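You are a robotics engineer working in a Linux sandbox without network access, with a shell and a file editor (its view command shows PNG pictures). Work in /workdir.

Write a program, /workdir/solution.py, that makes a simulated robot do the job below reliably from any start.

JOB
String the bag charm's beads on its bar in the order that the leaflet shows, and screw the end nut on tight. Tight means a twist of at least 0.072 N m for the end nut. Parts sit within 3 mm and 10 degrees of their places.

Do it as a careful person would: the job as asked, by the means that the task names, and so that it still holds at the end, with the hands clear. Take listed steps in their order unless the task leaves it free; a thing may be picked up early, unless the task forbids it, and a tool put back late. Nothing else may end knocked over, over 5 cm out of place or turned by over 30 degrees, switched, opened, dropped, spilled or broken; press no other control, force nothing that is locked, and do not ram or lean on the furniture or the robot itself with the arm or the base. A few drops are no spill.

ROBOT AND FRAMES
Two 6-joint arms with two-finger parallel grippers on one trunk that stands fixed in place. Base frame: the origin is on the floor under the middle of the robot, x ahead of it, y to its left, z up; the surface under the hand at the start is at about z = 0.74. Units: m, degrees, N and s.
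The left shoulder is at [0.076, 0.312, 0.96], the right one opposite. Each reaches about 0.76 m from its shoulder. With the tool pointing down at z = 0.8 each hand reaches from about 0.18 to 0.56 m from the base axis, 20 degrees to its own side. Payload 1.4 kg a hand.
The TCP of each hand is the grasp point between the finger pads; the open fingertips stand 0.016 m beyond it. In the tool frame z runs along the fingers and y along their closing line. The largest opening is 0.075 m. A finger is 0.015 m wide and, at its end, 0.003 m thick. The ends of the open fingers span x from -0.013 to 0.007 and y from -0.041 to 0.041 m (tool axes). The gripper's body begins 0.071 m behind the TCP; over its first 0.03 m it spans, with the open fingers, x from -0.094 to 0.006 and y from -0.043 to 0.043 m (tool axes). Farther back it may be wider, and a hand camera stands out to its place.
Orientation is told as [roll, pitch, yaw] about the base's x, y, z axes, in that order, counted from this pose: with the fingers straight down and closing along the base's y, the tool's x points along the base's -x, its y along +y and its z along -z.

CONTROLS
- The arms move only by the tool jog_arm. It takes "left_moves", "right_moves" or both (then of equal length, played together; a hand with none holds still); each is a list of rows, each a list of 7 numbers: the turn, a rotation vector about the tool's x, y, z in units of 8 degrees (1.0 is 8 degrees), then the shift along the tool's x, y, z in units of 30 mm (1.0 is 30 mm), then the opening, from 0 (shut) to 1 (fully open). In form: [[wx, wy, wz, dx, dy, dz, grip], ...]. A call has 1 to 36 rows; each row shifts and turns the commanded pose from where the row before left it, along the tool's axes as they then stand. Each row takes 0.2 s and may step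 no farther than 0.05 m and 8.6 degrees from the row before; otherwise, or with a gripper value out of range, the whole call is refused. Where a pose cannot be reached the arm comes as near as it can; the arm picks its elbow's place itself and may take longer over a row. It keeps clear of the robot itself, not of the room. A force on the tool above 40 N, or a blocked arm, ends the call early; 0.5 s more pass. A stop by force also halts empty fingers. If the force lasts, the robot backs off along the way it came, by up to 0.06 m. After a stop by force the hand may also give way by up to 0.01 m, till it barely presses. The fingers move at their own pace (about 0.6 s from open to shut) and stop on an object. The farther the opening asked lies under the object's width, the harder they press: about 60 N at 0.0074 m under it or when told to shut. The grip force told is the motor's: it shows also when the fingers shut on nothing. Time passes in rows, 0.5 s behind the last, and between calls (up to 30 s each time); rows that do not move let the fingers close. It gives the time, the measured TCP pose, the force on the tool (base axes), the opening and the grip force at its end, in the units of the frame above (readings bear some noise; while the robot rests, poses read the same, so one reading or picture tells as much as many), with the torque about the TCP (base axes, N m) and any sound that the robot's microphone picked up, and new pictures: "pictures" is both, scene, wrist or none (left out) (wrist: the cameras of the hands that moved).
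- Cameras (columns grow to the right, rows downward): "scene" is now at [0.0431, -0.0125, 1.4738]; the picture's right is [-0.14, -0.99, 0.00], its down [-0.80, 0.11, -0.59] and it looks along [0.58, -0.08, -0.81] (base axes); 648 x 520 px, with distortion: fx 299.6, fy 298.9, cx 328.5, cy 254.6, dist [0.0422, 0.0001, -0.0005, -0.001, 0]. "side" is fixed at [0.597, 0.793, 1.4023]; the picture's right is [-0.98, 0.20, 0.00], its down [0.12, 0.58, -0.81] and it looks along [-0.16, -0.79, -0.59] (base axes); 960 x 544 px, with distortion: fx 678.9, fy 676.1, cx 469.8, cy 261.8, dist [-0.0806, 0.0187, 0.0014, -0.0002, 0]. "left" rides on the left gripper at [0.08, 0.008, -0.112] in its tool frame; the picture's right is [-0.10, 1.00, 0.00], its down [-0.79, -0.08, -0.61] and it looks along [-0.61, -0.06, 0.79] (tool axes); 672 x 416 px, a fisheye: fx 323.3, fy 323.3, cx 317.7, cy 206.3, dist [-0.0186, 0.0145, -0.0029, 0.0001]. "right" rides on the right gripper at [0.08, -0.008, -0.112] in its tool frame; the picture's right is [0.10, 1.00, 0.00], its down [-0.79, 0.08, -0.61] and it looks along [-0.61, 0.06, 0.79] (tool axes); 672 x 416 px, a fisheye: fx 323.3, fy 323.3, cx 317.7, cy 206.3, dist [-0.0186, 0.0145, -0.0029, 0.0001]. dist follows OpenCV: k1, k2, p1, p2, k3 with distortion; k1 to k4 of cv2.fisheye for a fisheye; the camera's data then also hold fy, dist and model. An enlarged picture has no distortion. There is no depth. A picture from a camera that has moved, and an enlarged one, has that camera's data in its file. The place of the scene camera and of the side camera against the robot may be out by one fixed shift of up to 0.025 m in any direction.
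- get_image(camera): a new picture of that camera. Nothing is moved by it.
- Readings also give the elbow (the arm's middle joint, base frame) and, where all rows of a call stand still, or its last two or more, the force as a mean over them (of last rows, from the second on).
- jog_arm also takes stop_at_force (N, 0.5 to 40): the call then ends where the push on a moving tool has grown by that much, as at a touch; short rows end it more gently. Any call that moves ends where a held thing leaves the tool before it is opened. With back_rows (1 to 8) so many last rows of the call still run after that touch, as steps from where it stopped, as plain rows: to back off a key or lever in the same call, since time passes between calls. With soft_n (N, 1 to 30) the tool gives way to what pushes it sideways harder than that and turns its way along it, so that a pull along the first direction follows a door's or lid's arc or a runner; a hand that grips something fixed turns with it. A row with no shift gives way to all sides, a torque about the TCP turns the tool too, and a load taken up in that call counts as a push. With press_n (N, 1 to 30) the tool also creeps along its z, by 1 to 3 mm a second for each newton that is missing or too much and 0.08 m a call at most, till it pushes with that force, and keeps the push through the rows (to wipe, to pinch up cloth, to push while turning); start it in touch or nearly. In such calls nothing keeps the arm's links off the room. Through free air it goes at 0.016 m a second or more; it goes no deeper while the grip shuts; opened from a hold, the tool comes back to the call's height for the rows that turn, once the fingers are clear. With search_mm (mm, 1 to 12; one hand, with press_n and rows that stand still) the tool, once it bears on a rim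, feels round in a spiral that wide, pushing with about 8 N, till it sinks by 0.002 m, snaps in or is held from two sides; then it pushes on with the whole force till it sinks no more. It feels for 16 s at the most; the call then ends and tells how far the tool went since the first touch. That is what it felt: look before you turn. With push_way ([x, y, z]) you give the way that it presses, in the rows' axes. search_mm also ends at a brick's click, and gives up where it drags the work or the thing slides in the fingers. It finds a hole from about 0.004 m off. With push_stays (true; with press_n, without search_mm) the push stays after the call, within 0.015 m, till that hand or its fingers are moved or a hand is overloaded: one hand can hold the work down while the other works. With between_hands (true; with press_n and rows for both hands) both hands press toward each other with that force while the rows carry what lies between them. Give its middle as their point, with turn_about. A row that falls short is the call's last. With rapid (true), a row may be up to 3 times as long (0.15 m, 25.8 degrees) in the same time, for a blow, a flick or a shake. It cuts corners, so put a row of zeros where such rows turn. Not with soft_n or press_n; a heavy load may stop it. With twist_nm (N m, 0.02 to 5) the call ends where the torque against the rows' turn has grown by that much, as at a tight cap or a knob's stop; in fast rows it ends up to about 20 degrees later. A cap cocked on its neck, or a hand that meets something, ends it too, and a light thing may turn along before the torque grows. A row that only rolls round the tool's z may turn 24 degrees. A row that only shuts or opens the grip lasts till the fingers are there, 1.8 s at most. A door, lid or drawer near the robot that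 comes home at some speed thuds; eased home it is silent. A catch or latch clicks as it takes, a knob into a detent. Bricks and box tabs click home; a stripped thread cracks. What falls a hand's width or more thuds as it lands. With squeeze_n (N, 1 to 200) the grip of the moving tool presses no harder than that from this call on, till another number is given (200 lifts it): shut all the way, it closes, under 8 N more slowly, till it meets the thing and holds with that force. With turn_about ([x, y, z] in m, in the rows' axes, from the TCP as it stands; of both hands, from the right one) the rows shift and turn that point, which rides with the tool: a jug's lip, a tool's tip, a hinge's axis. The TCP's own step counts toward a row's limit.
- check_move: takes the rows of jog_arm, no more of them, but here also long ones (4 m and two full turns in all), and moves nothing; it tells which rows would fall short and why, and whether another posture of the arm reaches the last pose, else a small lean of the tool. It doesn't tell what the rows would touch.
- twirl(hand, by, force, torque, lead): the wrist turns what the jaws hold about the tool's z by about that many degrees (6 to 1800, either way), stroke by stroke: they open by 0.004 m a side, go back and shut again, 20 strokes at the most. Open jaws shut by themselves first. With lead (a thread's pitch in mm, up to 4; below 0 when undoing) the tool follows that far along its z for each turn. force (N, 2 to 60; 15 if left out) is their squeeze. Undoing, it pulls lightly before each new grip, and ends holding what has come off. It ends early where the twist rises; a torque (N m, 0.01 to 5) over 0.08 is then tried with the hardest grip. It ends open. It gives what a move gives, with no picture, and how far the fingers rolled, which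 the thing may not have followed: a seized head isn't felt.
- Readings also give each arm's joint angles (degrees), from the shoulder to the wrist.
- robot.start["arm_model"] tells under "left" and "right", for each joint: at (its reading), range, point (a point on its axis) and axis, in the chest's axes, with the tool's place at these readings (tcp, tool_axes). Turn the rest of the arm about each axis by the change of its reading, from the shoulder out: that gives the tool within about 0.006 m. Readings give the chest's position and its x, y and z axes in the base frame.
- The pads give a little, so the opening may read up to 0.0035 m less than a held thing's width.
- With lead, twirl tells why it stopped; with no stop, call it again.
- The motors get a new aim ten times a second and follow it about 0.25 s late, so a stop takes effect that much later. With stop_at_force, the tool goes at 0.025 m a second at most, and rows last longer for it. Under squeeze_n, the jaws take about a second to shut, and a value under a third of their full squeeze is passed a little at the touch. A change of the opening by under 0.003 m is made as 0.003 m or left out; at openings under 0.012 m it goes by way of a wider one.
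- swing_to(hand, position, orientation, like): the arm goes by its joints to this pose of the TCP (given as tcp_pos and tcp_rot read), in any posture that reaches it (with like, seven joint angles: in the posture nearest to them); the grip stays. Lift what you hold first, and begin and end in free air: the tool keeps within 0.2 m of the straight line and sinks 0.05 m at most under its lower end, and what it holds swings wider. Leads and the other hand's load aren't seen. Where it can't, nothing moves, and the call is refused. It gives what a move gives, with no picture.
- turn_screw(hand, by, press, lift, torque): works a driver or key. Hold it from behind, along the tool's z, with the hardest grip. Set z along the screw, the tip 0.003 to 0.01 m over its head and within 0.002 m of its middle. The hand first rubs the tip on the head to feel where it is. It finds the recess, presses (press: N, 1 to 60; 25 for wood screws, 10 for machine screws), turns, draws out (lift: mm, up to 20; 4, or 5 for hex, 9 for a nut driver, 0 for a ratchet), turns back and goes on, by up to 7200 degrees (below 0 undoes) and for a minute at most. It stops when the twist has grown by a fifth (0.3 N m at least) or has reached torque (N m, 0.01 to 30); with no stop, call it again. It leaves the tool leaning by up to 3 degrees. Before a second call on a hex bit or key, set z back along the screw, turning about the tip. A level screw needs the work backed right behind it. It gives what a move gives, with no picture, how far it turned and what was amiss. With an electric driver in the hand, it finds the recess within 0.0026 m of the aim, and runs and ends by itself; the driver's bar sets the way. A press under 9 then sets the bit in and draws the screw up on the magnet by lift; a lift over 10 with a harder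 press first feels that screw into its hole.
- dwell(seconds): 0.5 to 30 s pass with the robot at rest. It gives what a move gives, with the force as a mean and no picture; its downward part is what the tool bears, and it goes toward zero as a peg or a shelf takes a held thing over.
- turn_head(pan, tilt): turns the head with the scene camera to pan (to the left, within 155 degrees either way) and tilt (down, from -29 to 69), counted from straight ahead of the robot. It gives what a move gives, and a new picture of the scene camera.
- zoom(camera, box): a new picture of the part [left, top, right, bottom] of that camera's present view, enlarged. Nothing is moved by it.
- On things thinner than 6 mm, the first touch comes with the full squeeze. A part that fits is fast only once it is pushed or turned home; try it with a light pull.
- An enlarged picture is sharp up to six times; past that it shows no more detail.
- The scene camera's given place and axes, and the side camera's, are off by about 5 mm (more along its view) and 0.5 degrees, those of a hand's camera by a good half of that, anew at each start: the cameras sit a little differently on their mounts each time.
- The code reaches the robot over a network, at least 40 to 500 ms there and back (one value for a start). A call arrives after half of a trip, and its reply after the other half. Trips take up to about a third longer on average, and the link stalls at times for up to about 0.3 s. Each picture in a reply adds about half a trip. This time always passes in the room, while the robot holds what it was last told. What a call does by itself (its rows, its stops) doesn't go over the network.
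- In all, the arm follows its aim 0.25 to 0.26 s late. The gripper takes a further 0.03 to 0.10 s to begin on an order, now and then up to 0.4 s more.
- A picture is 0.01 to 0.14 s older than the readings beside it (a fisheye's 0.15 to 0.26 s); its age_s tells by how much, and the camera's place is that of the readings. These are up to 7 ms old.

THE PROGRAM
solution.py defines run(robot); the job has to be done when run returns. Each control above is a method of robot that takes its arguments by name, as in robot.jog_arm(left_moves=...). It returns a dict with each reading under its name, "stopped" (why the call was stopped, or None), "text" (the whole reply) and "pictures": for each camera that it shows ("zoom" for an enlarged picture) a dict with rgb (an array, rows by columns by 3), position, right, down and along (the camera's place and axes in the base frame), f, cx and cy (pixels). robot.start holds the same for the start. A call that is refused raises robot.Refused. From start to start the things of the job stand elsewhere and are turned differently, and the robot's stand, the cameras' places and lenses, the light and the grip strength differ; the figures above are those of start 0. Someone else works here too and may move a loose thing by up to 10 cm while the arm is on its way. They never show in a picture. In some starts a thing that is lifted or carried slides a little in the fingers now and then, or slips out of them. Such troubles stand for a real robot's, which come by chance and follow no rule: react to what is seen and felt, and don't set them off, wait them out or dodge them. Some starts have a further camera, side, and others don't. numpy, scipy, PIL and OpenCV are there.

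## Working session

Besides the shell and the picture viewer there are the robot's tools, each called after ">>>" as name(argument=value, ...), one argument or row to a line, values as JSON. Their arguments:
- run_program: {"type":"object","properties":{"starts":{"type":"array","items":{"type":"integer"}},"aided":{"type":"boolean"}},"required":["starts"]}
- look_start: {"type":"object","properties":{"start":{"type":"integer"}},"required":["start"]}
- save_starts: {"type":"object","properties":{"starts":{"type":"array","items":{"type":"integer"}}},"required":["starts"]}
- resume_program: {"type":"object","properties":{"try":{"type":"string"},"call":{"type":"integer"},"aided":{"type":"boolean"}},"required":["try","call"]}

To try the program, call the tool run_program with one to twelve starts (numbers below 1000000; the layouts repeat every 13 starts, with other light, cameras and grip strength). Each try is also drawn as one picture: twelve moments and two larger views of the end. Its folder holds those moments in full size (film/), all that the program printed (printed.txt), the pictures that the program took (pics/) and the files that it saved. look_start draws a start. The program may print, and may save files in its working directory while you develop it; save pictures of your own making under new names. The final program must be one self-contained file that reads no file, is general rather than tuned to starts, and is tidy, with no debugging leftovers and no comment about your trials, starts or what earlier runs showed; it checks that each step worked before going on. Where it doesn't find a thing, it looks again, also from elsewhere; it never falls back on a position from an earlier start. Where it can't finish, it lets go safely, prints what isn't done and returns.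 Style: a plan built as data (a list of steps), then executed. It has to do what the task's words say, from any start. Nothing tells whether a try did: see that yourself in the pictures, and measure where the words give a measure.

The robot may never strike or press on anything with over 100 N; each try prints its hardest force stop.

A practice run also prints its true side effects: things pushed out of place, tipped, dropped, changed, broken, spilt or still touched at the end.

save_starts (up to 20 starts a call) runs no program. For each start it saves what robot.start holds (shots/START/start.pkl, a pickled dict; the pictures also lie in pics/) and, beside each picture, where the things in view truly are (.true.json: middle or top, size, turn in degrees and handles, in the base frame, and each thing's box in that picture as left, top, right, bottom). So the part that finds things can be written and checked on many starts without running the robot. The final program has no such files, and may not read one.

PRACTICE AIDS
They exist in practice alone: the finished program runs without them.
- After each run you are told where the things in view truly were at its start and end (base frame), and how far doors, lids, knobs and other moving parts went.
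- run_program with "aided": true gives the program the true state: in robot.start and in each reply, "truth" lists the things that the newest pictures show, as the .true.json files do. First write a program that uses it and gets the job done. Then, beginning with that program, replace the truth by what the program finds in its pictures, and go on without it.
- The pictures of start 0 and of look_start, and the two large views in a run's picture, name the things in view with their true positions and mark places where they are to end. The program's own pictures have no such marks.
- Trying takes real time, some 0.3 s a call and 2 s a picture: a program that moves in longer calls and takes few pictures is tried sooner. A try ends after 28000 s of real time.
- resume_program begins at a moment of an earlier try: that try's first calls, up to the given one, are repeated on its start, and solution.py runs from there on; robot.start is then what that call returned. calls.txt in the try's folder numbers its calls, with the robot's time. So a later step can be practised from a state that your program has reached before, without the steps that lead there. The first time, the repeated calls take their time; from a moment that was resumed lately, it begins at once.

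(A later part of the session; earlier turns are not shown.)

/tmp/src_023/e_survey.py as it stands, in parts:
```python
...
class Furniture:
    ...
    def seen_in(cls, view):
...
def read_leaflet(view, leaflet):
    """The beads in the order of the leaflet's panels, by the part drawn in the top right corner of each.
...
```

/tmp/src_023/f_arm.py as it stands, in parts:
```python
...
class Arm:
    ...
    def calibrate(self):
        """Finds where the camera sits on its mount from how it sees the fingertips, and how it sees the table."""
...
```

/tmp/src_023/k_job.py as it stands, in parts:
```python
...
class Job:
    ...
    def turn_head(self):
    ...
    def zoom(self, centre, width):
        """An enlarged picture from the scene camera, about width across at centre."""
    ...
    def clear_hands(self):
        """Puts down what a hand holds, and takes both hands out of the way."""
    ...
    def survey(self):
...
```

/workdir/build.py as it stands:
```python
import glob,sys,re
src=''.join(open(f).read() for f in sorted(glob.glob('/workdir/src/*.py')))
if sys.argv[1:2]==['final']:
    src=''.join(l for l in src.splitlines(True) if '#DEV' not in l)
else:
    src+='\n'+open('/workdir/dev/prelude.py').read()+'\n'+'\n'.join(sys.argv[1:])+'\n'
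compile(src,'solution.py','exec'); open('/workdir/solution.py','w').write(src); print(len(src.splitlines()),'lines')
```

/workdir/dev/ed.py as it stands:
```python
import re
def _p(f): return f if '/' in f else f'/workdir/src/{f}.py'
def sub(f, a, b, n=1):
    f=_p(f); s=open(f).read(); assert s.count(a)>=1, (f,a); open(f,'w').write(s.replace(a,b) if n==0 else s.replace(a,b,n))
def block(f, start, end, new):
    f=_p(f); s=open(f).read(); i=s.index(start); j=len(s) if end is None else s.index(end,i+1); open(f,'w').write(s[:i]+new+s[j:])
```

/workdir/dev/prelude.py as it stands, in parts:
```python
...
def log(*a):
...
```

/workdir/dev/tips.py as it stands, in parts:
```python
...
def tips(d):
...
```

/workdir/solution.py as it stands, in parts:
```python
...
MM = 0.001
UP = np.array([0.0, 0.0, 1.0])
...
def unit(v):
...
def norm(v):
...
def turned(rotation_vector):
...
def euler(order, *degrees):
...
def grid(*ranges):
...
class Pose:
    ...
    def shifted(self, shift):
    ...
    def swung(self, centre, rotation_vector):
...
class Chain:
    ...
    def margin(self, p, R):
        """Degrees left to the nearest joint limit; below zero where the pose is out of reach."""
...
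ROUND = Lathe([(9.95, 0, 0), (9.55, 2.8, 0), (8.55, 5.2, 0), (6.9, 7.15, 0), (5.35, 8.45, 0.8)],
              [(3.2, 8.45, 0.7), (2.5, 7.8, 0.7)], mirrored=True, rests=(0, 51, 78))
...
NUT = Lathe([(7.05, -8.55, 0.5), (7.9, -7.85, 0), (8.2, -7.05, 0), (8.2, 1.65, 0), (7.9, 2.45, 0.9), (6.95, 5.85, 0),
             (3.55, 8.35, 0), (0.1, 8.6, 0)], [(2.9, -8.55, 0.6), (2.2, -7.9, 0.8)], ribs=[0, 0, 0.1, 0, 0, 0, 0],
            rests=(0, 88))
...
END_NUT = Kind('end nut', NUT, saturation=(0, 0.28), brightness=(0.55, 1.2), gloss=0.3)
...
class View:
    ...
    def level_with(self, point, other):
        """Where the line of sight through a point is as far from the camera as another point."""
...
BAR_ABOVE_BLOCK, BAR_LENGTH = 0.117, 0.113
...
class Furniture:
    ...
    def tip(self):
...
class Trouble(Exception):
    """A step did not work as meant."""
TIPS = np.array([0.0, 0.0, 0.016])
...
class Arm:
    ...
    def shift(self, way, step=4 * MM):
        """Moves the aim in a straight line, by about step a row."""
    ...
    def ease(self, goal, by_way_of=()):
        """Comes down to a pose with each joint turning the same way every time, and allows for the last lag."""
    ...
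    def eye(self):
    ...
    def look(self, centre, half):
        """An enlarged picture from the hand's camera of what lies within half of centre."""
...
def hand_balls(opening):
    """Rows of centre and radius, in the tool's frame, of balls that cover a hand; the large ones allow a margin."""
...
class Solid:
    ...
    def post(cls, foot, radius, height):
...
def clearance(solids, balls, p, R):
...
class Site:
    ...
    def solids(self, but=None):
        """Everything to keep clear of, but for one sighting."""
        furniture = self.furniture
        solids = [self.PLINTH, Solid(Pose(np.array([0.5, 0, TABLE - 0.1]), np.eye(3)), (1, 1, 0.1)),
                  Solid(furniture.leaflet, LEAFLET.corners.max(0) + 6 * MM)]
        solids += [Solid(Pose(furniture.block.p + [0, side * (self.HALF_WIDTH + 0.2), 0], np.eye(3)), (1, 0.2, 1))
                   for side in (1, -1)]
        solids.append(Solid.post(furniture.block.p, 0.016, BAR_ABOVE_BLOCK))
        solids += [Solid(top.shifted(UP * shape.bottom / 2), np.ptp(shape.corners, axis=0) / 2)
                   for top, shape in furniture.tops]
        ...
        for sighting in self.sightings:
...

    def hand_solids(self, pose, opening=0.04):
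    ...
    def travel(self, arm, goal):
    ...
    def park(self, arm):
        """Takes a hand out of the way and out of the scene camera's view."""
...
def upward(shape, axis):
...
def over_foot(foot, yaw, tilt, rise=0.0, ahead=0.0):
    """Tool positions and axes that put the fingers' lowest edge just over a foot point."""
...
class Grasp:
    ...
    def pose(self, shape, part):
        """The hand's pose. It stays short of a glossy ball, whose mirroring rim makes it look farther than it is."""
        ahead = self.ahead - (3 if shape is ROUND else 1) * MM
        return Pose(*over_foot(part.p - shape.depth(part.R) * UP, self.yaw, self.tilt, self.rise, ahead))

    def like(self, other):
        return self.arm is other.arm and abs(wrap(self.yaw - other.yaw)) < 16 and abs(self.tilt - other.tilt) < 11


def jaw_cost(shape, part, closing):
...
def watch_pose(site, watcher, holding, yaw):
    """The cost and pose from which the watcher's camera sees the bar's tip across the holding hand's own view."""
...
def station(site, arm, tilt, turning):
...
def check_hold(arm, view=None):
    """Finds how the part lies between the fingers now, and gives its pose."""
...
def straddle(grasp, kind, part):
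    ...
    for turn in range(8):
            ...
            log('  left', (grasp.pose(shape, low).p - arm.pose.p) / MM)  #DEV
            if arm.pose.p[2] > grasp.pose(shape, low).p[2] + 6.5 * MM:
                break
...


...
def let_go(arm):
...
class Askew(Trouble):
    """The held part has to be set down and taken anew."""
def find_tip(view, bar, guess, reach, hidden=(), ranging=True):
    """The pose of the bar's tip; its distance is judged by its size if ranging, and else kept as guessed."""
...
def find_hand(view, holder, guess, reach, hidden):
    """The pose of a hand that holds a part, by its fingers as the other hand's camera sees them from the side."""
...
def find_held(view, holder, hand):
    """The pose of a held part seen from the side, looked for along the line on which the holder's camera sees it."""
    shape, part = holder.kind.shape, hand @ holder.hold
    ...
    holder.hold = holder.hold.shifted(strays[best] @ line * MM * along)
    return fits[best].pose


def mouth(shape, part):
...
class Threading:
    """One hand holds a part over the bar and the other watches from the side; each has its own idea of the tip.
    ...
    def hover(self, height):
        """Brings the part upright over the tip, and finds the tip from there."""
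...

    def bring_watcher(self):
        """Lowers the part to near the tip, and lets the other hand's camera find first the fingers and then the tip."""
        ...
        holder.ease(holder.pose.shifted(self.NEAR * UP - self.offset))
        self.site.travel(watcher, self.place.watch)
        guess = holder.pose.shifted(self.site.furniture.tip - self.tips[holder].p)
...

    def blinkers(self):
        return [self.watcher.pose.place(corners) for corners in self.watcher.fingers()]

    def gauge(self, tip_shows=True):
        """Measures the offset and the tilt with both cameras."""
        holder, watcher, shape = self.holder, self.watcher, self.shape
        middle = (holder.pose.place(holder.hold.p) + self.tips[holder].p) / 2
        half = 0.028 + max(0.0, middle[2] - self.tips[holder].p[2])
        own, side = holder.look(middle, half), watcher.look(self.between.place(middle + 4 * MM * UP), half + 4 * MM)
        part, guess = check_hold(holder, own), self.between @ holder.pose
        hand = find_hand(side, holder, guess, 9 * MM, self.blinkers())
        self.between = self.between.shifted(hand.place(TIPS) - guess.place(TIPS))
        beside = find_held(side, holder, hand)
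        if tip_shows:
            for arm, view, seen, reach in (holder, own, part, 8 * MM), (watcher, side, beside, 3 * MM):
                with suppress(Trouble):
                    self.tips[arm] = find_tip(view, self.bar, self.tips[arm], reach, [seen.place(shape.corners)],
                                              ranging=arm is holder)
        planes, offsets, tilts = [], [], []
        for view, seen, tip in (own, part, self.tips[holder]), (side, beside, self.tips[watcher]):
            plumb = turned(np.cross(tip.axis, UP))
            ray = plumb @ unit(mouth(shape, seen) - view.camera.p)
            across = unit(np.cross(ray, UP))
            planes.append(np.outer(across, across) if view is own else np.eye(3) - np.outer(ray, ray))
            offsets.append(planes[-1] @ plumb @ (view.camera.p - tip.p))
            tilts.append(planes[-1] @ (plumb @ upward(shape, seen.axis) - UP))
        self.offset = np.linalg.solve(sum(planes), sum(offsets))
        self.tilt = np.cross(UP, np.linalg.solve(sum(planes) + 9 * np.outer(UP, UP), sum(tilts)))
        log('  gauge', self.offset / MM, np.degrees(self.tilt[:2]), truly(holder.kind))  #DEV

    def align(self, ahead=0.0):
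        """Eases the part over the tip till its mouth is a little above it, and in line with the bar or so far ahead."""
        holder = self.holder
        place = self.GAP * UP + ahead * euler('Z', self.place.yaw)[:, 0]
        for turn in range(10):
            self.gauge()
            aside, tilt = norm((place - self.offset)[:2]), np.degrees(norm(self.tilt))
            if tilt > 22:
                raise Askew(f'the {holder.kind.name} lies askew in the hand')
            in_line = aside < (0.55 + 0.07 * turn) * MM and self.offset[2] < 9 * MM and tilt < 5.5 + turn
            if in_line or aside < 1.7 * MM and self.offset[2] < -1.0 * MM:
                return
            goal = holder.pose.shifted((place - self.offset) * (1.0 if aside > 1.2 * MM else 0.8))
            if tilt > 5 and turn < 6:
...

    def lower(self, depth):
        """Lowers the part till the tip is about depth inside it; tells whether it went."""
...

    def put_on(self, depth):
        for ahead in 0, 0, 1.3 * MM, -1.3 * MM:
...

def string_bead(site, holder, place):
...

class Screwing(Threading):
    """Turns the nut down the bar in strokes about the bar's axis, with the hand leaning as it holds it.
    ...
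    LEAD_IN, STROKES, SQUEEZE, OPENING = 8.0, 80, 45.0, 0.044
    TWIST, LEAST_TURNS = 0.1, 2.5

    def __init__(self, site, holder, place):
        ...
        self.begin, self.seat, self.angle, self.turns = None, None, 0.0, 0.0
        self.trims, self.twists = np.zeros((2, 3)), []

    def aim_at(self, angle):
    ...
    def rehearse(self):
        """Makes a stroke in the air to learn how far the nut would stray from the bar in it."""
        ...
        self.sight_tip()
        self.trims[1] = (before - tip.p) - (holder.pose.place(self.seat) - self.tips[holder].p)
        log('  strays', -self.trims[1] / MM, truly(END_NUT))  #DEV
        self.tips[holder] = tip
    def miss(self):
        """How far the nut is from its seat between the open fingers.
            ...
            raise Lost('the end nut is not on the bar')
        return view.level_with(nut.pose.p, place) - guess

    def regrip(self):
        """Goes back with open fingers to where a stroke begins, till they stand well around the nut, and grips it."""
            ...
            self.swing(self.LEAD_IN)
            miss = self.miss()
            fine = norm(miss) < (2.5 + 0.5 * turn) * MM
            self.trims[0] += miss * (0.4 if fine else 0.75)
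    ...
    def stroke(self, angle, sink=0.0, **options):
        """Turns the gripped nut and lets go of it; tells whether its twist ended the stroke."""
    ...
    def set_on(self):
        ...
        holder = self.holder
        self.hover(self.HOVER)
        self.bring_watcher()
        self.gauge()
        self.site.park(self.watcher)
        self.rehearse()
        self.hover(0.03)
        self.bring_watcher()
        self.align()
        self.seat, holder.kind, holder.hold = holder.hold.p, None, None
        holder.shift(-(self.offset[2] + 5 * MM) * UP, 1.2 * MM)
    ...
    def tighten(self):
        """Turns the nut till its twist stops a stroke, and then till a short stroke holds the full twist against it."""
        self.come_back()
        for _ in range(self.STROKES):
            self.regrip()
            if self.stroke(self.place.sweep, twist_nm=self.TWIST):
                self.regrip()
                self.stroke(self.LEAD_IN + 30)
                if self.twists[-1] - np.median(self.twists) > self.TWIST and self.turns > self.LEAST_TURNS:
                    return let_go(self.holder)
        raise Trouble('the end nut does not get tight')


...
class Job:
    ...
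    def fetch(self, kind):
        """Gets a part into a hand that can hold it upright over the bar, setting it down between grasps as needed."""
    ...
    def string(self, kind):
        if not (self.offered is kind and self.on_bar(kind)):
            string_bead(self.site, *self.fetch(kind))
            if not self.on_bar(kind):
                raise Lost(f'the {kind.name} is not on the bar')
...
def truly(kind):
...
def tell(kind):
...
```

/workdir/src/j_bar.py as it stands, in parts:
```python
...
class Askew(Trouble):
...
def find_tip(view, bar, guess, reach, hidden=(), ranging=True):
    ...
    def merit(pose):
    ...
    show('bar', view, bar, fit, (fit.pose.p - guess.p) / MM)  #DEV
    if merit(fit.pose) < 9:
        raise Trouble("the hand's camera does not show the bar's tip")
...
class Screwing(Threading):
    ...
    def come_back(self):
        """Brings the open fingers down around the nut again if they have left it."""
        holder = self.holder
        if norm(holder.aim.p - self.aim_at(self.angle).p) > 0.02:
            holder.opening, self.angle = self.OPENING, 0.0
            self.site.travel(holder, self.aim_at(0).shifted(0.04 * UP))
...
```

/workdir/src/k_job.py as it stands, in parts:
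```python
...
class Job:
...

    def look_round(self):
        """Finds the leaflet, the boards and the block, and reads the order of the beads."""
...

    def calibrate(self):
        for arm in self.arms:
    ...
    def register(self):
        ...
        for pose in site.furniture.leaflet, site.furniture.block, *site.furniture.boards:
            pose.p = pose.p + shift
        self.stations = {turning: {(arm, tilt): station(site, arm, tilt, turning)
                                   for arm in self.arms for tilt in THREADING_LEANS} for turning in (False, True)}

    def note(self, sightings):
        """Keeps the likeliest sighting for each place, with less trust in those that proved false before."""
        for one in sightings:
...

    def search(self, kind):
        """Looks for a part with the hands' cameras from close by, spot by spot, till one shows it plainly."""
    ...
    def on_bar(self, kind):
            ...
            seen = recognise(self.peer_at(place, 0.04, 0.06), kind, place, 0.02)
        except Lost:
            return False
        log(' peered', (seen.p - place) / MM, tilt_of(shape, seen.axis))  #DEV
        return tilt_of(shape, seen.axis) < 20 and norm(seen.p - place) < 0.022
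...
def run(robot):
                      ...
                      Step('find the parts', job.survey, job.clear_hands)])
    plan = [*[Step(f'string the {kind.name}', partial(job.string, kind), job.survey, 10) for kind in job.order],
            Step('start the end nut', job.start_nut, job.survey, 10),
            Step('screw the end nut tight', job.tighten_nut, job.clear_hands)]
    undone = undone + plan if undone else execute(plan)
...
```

View /tmp/m1.png

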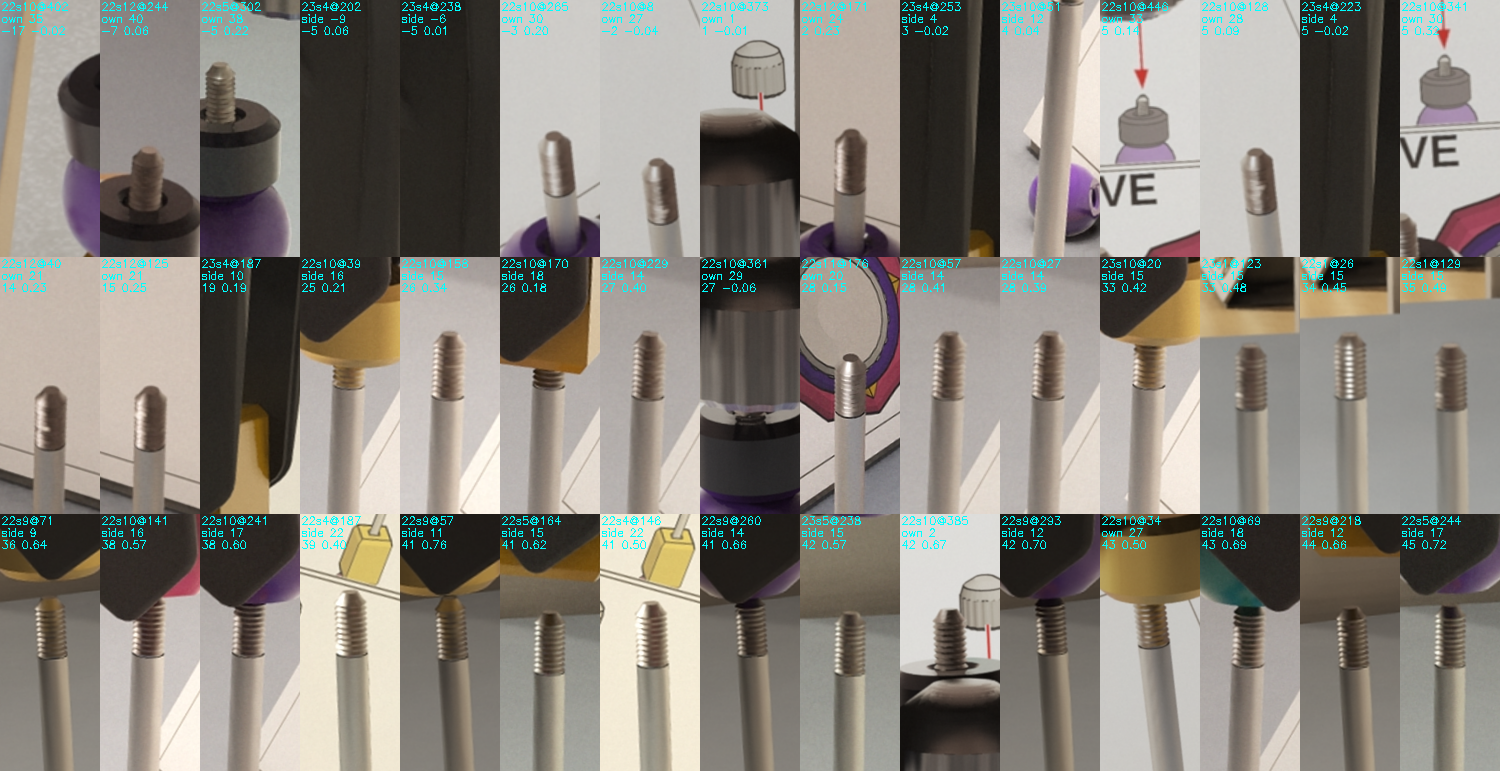

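```bash
cd /workdir && cat > /tmp/ss.py <<'E'
import sys,glob,re,numpy as np
rows=[]
for d in sorted(glob.glob('runs/'+sys.argv[1]+'_*')):
    for sec in open(d+'/log.txt').read().split('===== ')[5:]:
        for part in re.split(r'  left \[',sec)[1:]:
            S=[float(x) for x in re.findall(r' side (-?\d+)/',part)]
            if not S: continue
            H=[[float(x) for x in m.split()] for m in re.findall(r' hold \S+ \[([^\]]*)\]',part)]
            rows.append((sec[:3],d.split('start')[1],np.median(S),min(S),len(S),np.median(H,0)[[0,2]].round().astype(int).tolist()))
for k in 'gol tea whi pin yel pur bla nut'.split():
    print(k,'  '.join(f"s{r[1]}:{r[2]:.0f}/{r[3]:.0f} n{r[4]} {r[5][0]},{r[5][1]}" for r in rows if r[0]==k))
E
python /tmp/ss.py 023
```

```text
gol s0:12/11 n5 4,12  s1:12/11 n4 5,13  s10:16/14 n4 3,15  s12:15/14 n4 4,15  s4:19/18 n4 4,14  s5:10/8 n7 5,13  s6:19/17 n5 1,16  s9:9/9 n8 6,12
tea s0:12/10 n6 3,10  s1:10/0 n8 5,9  s10:10/10 n4 3,12  s10:6/6 n1 4,11  s12:15/15 n5 2,12  s4:17/15 n6 -1,15  s5:16/11 n6 1,14  s6:17/16 n6 3,11  s9:6/6 n1 2,11  s9:12/12 n4 -1,13
whi s0:33/30 n6 1,14  s1:26/22 n4 1,14  s12:29/25 n5 1,14  s4:24/22 n4 4,11  s5:16/11 n8 1,12  s6:28/24 n6 2,12  s9:14/11 n7 4,10
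pin s0:24/18 n5 -1,10  s1:21/19 n4 0,11  s12:22/18 n6 1,9  s4:20/18 n9 4,7  s5:16/-0 n6 1,9  s6:23/18 n9 0,10  s9:8/1 n13 2,9
yel s0:33/30 n9 0,13  s1:35/31 n5 -1,14  s12:38/34 n4 0,16  s4:4/1 n16 4,10  s4:34/28 n7 4,12  s5:31/28 n8 0,13  s6:30/29 n7 1,13  s9:14/14 n9 4,10
pur s0:13/9 n4 1,11  s1:13/10 n4 2,12  s12:16/12 n5 2,13  s4:3/-0 n39 0,8  s4:16/14 n6 0,14  s5:14/12 n5 1,12  s6:14/12 n8 1,12  s9:12/10 n7 0,12
bla s0:15/14 n6 2,16  s1:14/11 n6 3,15  s12:14/12 n6 3,16  s4:19/18 n9 4,16  s5:11/10 n6 3,14  s6:12/9 n6 2,14  s9:11/-1 n7 3,13
nut s0:14/1 n8 3,10  s1:14/13 n3 0,14  s12:24/23 n3 -2,16  s4:6/6 n3 1,12  s5:11/10 n11 2,12  s5:15/14 n7 4,11  s6:15/3 n7 2,11  s9:15/3 n7 1,10
```

```bash
cd /workdir && grep -h '  left \[' runs/023_*/log.txt | tr -d '[]' | awk '{print $4}' | sort -n | awk '{a[NR]=$1} END{print "left z:",a[1],a[int(NR*.1)],a[int(NR*.5)],a[int(NR*.9)],a[NR]}'; python - <<'E'
exec(open('/workdir/dev/ed.py').read())
sub('j_bar','if merit(fit.pose) < 9:','if merit(fit.pose) < 22:')
sub('j_bar','''    """The pose of a held part seen from the side, looked''','''    """The fit of a held part seen from the side, looked''')
sub('j_bar','    return fits[best].pose\n','    return fits[best]\n')
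sub('j_bar','    def bring_watcher(self):','    def bring_watcher(self, watch):')
sub('j_bar','self.site.travel(watcher, self.place.watch)','self.site.travel(watcher, watch)')
sub('j_bar','''    def blinkers(self):''','''    def attempt(self, work, height=HOVER):
        """Does some work at the tip; after trouble the part goes straight back up and is watched from elsewhere."""
        for watch in self.place.watches:
            self.hover(height)
            above = self.holder.aim.p[2]
            try:
                self.bring_watcher(watch)
                return work()
            except Trouble as trouble:
                log('!-', trouble)  #DEV
                self.holder.shift(max(above - self.holder.aim.p[2], 0) * UP, 2.5 * MM)
                if isinstance(trouble, (Askew, Lost)) or watch is self.place.watches[-1]:
                    raise

    def blinkers(self):''')
block('j_bar','    def gauge(self','    def lower(self','''    def gauge(self, tip_shows=True):
        """Measures the offset and the tilt with both cameras; tells whether they saw everything and agree."""
        holder, watcher, shape = self.holder, self.watcher, self.shape
        middle = (holder.pose.place(holder.hold.p) + self.tips[holder].p) / 2
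        half = 0.028 + max(0.0, middle[2] - self.tips[holder].p[2])
        own, side = holder.look(middle, half), watcher.look(self.between.place(middle + 4 * MM * UP), half + 4 * MM)
        part, guess = check_hold(holder, own), self.between @ holder.pose
        hand = find_hand(side, holder, guess, 9 * MM, self.blinkers())
        self.between = self.between.shifted(hand.place(TIPS) - guess.place(TIPS))
        beside = find_held(side, holder, hand)
        tips_seen, rays, eyes, leans = 0, [], [], []
        for arm, view, seen, reach in (holder, own, part, 8 * MM), (watcher, side, beside.pose, 4 * MM):
            if tip_shows:
                with suppress(Trouble):
                    self.tips[arm] = find_tip(view, self.bar, self.tips[arm], reach, [seen.place(shape.corners)],
                                              ranging=arm is holder)
                    tips_seen += 1
            plumb = turned(np.cross(self.tips[arm].axis, UP))
            rays.append(plumb @ unit(mouth(shape, seen) - view.camera.p))
            eyes.append(plumb @ (view.camera.p - self.tips[arm].p))
            leans.append(plumb @ upward(shape, seen.axis) - UP)
        across = unit(np.cross(rays[0], UP))
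        planes = np.outer(across, across), np.eye(3) - np.outer(rays[1], rays[1])
        self.offset = np.linalg.solve(sum(planes), planes[0] @ eyes[0] + planes[1] @ eyes[1])
        self.tilt = np.cross(UP, np.linalg.solve(sum(planes) + 9 * np.outer(UP, UP),
                                                 planes[0] @ leans[0] + planes[1] @ leans[1]))
        discord = np.cross(across, rays[0]) @ (self.offset - eyes[0])
        sure = tips_seen == 2 and beside.score > 4 and abs(discord) < 4.5 * MM
        log('  gauge', self.offset / MM, np.degrees(self.tilt[:2]), truly(holder.kind), f'd{discord / MM:.1f}', '' if sure or not tip_shows else 'DOUBT')  #DEV
        return sure

    def align(self, ahead=0.0):
        """Eases the part over the tip till its mouth is a little above it, and in line with the bar or so far ahead."""
        holder, doubts = self.holder, 0
        place = self.GAP * UP + ahead * euler('Z', self.place.yaw)[:, 0]
        for turn in range(12):
            sure = self.gauge()
            aside, tilt = norm((place - self.offset)[:2]), np.degrees(norm(self.tilt))
            if turn and aside < 1.7 * MM and -6 * MM < self.offset[2] < -1.0 * MM:
                return
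            if not sure:
                doubts += 1
                if doubts > 2:
                    raise Trouble(f'the cameras do not agree on where the {holder.kind.name} is')
                holder.shift(4 * MM * UP)
                continue
            if tilt > 22:
                raise Askew(f'the {holder.kind.name} lies askew in the hand')
            if aside < min(0.55 + 0.08 * turn, 1.2) * MM and self.offset[2] < 9 * MM and tilt < 5.5 + turn:
                return
            goal = holder.pose.shifted((place - self.offset) * (1.0 if aside > 1.2 * MM else 0.8))
            if tilt > 5 and turn < 6:
                goal = goal.swung(mouth(self.shape, goal @ holder.hold), -0.7 * self.tilt)
            if holder.chain.margin(goal.p, goal.R) < 1:
                raise Askew(f'the hand cannot hold the {holder.kind.name} upright over the bar')
            holder.ease(goal)
        raise Trouble(f'the {holder.kind.name} would not settle over the bar')

''')
block('j_bar','    def put_on(self','class Screwing','''    def put_on(self):
        """Gets a bead well over the tip, trying a little ahead of it and behind it if need be, and lets it go."""
        for ahead in 0, 1.3 * MM, -1.3 * MM:
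            self.align(ahead)
            if self.lower(min(1.6 * self.shape.top, 11 * MM)):
                return let_go(self.holder)
            self.holder.shift((self.GAP + 10 * MM - self.offset[2]) * UP, 2 * MM)
        raise Trouble(f'the {self.holder.kind.name} does not go over the tip')


''')
sub('k_job','''            string_bead(self.site, *self.fetch(kind))
''','''            threading = Threading(self.site, *self.fetch(kind))
            threading.attempt(threading.put_on)
''')
sub('j_bar','''        self.hover(self.HOVER)
        self.bring_watcher()
        self.gauge()
        self.site.park(self.watcher)
        self.rehearse()
        self.hover(0.03)
        self.bring_watcher()
        self.align()
''','''        self.attempt(self.gauge)
        self.site.park(self.watcher)
        self.rehearse()
        self.attempt(self.align, 0.03)
''')
# nut strokes
sub('j_bar','TWIST, LEAST_TURNS = 0.1, 2.5','TWIST, SHORT = 0.1, 38.0')
sub('j_bar','''        self.trims, self.twists = np.zeros((2, 3)), []
''','''        self.trims, self.stray = np.zeros((2, 3)), np.zeros(3)
        self.twists, self.gaps, self.free_twist = [], [], 0.0
''')
sub('j_bar','''        self.trims[1] = (before - tip.p) - (holder.pose.place(self.seat) - self.tips[holder].p)
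''','''        self.stray = (holder.pose.place(self.seat) - self.tips[holder].p) - (before - tip.p)
        self.trims[1] = -self.stray
''')
sub('j_bar','''        return view.level_with(nut.pose.p, place) - guess
''','''        place = view.level_with(nut.pose.p, place)
        self.gaps.append(place[2] + NUT.bottom - beads.pose.p[2] - last.top)
        return place - guess
''')
block('j_bar','''        miss = self.miss()
        if angle == self.place.sweep''','''        log(' stroke\'''','''        if angle == self.place.sweep and not stopped:
            with suppress(Trouble):
                rehearsed = self.trims[0] - self.stray
                self.trims[1] = rehearsed + np.clip(self.trims[1] + 0.4 * self.miss() - rehearsed, -8 * MM, 8 * MM)
''')
sub('j_bar','self.trims.ravel() / MM)  #DEV','self.trims.ravel() / MM, f"w{width / MM:.1f} g{np.median(self.gaps[-3:] or [0]) / MM:.1f}")  #DEV')
sub('j_bar','            tell(END_NUT)  #DEV','            width = self.holder.width; tell(END_NUT)  #DEV')
sub('j_bar','self.place.tilt, rise=-0.5 * MM))','self.place.tilt, -3 * MM, -2 * MM))')
sub('j_bar','''            self.stroke(self.place.sweep, 1.5 * MM)

    def come_back''','''            self.stroke(self.place.sweep, 1.5 * MM)
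        self.free_twist = self.short_stroke()

    def short_stroke(self):
        """Turns the nut a little whatever its twist, and gives the twist that the arm is left with."""
        self.regrip()
        self.stroke(self.SHORT)
        return self.twists[-1]

    def proves_tight(self):
        twist = self.short_stroke() - (self.free_twist + np.median(self.twists)) / 2
        return twist > self.TWIST and np.median(self.gaps[-3:]) < 2 * MM

    def come_back''')
block('j_bar','''        """Turns the nut till its twist stops''',None,'''        """Turns the nut till its twist stops a stroke, it is seen down on the beads and it twice withstands more."""
        self.come_back()
        for _ in range(self.STROKES):
            self.regrip()
            if self.stroke(self.place.sweep, twist_nm=self.TWIST) and self.proves_tight() and self.proves_tight():
                return let_go(self.holder)
        raise Trouble('the end nut does not get tight')
''')
# stations with several viewpoints
sub('h_plan','''the watching hand's pose."""''','''poses to watch from."""''')
sub('h_plan','    watch: Pose = None','    watches: tuple = ()')
block('h_plan','def watch_pose(','    bearing = ','''def viewpoints(site, watcher, holding, yaw):
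    """Up to three poses from which the watcher sees the bar's tip across the holder's view, and the first's cost."""
    across, distance, dip, aside = grid(range(70, 131, 10), [0.19, 0.215, 0.24, 0.27], [15, 22], range(-36, 37, 12))
''')
block('h_plan','    near = np.argsort(cost)[:60]','def station(','''    near = np.argsort(cost)[:90]
    gap = clearance(site.hand_solids(holding) + site.solids()[:5], hand_balls(0.05), p[near], R[near])
    cost = cost[near] + np.where(gap > 0.015, np.maximum(0.035 - gap, 0) / 0.015, np.inf)
    chosen = []
    for k in near[np.argsort(cost)[:np.isfinite(cost).sum()]]:
        if all(abs(across[k] - across[other]) > 10 or dip[k] != dip[other] for other in chosen):
            chosen.append(k)
    return cost.min(), tuple(Pose(p[k], R[k]) for k in chosen[:3])


''')
sub('h_plan','cost, watch = watch_pose(','cost, watches = viewpoints('); sub('h_plan','sweep, watch)','sweep, watches)')
block('h_plan','''        """The hand's pose. It stays short''','    def like(','''        """The hand's pose. It stays short of a glossy ball, whose mirroring rim makes it look farther than it is.

        A tall part is left to stand out under the fingers, where it shows from the side.
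        """
        depth, ahead = shape.depth(part.R), self.ahead - (3 if shape is ROUND else 1) * MM
        return Pose(*over_foot(part.p - depth * UP, self.yaw, self.tilt, max(self.rise, depth - 7.5 * MM), ahead))

''')
sub('i_handling','+ 6.5 * MM:','+ 6 * MM:')
sub('g_site','Solid.post(furniture.block.p, 0.016, BAR_ABOVE_BLOCK)','Solid.post(furniture.block.p, 0.018, BAR_ABOVE_BLOCK + 0.012)')
E
python build.py && python -m pyflakes solution.py 2>/dev/null | head; grep -n "ripple\|def thread_shows" solution.py | head -3
```

```text
left z: -3.6 -3.2 -1.6 -0.3 6.1
2008 lines
521:    def ripple(self, points):
1363:def thread_shows(patch, tip):
1366:    ripple = patch.ripple(tip.p + np.outer(across, patch.camera.R[:, 0]) + np.outer(along, tip.axis))
```

```bash
cd /workdir && python - <<'E'
exec(open('/workdir/dev/ed.py').read())
block('k_job','    def look_round(self):','    def calibrate(self):','''    def see_furniture(self):
        """The leaflet, the boards and the block, each time seen with the head turned another way."""
        self.turn_head()
        furniture = Furniture.seen_in(self.zoom(np.array([0.6, 0.05, 0.79]), 1.0 if self.head_turns % 3 else 1.3))
        if furniture is None:
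            raise Trouble('the block with the bar and the leaflet were not found')
        return furniture

    def look_round(self):
        """Finds the furniture and reads the order of the beads."""
        self.clear_hands()
        self.site.furniture = self.see_furniture()
        self.clear_hands()
        leaflet = self.site.furniture.leaflet
        self.order = read_leaflet(self.zoom(leaflet.p, 0.58), leaflet)

''')
sub('k_job','''            pose.p = pose.p + shift
        self.stations = {turning: {(arm, tilt): station(site, arm, tilt, turning)
''','''            pose.p = pose.p + shift
        self.plan_stations()

    def plan_stations(self):
        self.stations = {turning: {(arm, tilt): station(self.site, arm, tilt, turning)
''')
sub('k_job','''    def search(self, kind):''','''    def regroup(self):
        """Looks at the whole table anew. The block counts as moved only if two looks agree on its new place."""
        self.clear_hands()
        known, seen = self.site.furniture, self.see_furniture()
        log('regroup', (seen.block.p - known.block.p) / MM, len(seen.boards), len(known.boards))  #DEV
        if len(seen.boards) >= len(known.boards):
            known.boards, known.leaflet = seen.boards, seen.leaflet
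        if norm(seen.block.p - known.block.p) > 0.012 > norm(seen.block.p - self.see_furniture().block.p):
            known.block = seen.block
            self.plan_stations()
        self.survey()

    def search(self, kind):''')
sub('k_job','partial(job.string, kind), job.survey, 10)','partial(job.string, kind), job.regroup, 10)')
sub('k_job','job.start_nut, job.survey, 10)','job.start_nut, job.regroup, 10)')
sub('k_job','job.tighten_nut, job.clear_hands)','job.tighten_nut, job.regroup, 6)')
sub('k_job','''        except Lost:
            self.survey()
''','''        except Lost:
            self.regroup()
''')
sub('j_bar','''        self.twists, self.gaps, self.free_twist = [], [], 0.0
''','''        self.twists, self.gaps, self.free_twist = [], [], 0.0
        self.foot = site.furniture.block.p
''')
sub('j_bar','''if they have left it."""
        holder = self.holder
''','''if they have left it."""
        holder, foot = self.holder, self.site.furniture.block.p
        self.begin, self.foot = self.begin.shifted(foot - self.foot), foot
''')
E
python build.py
```

```text
2030 lines
```

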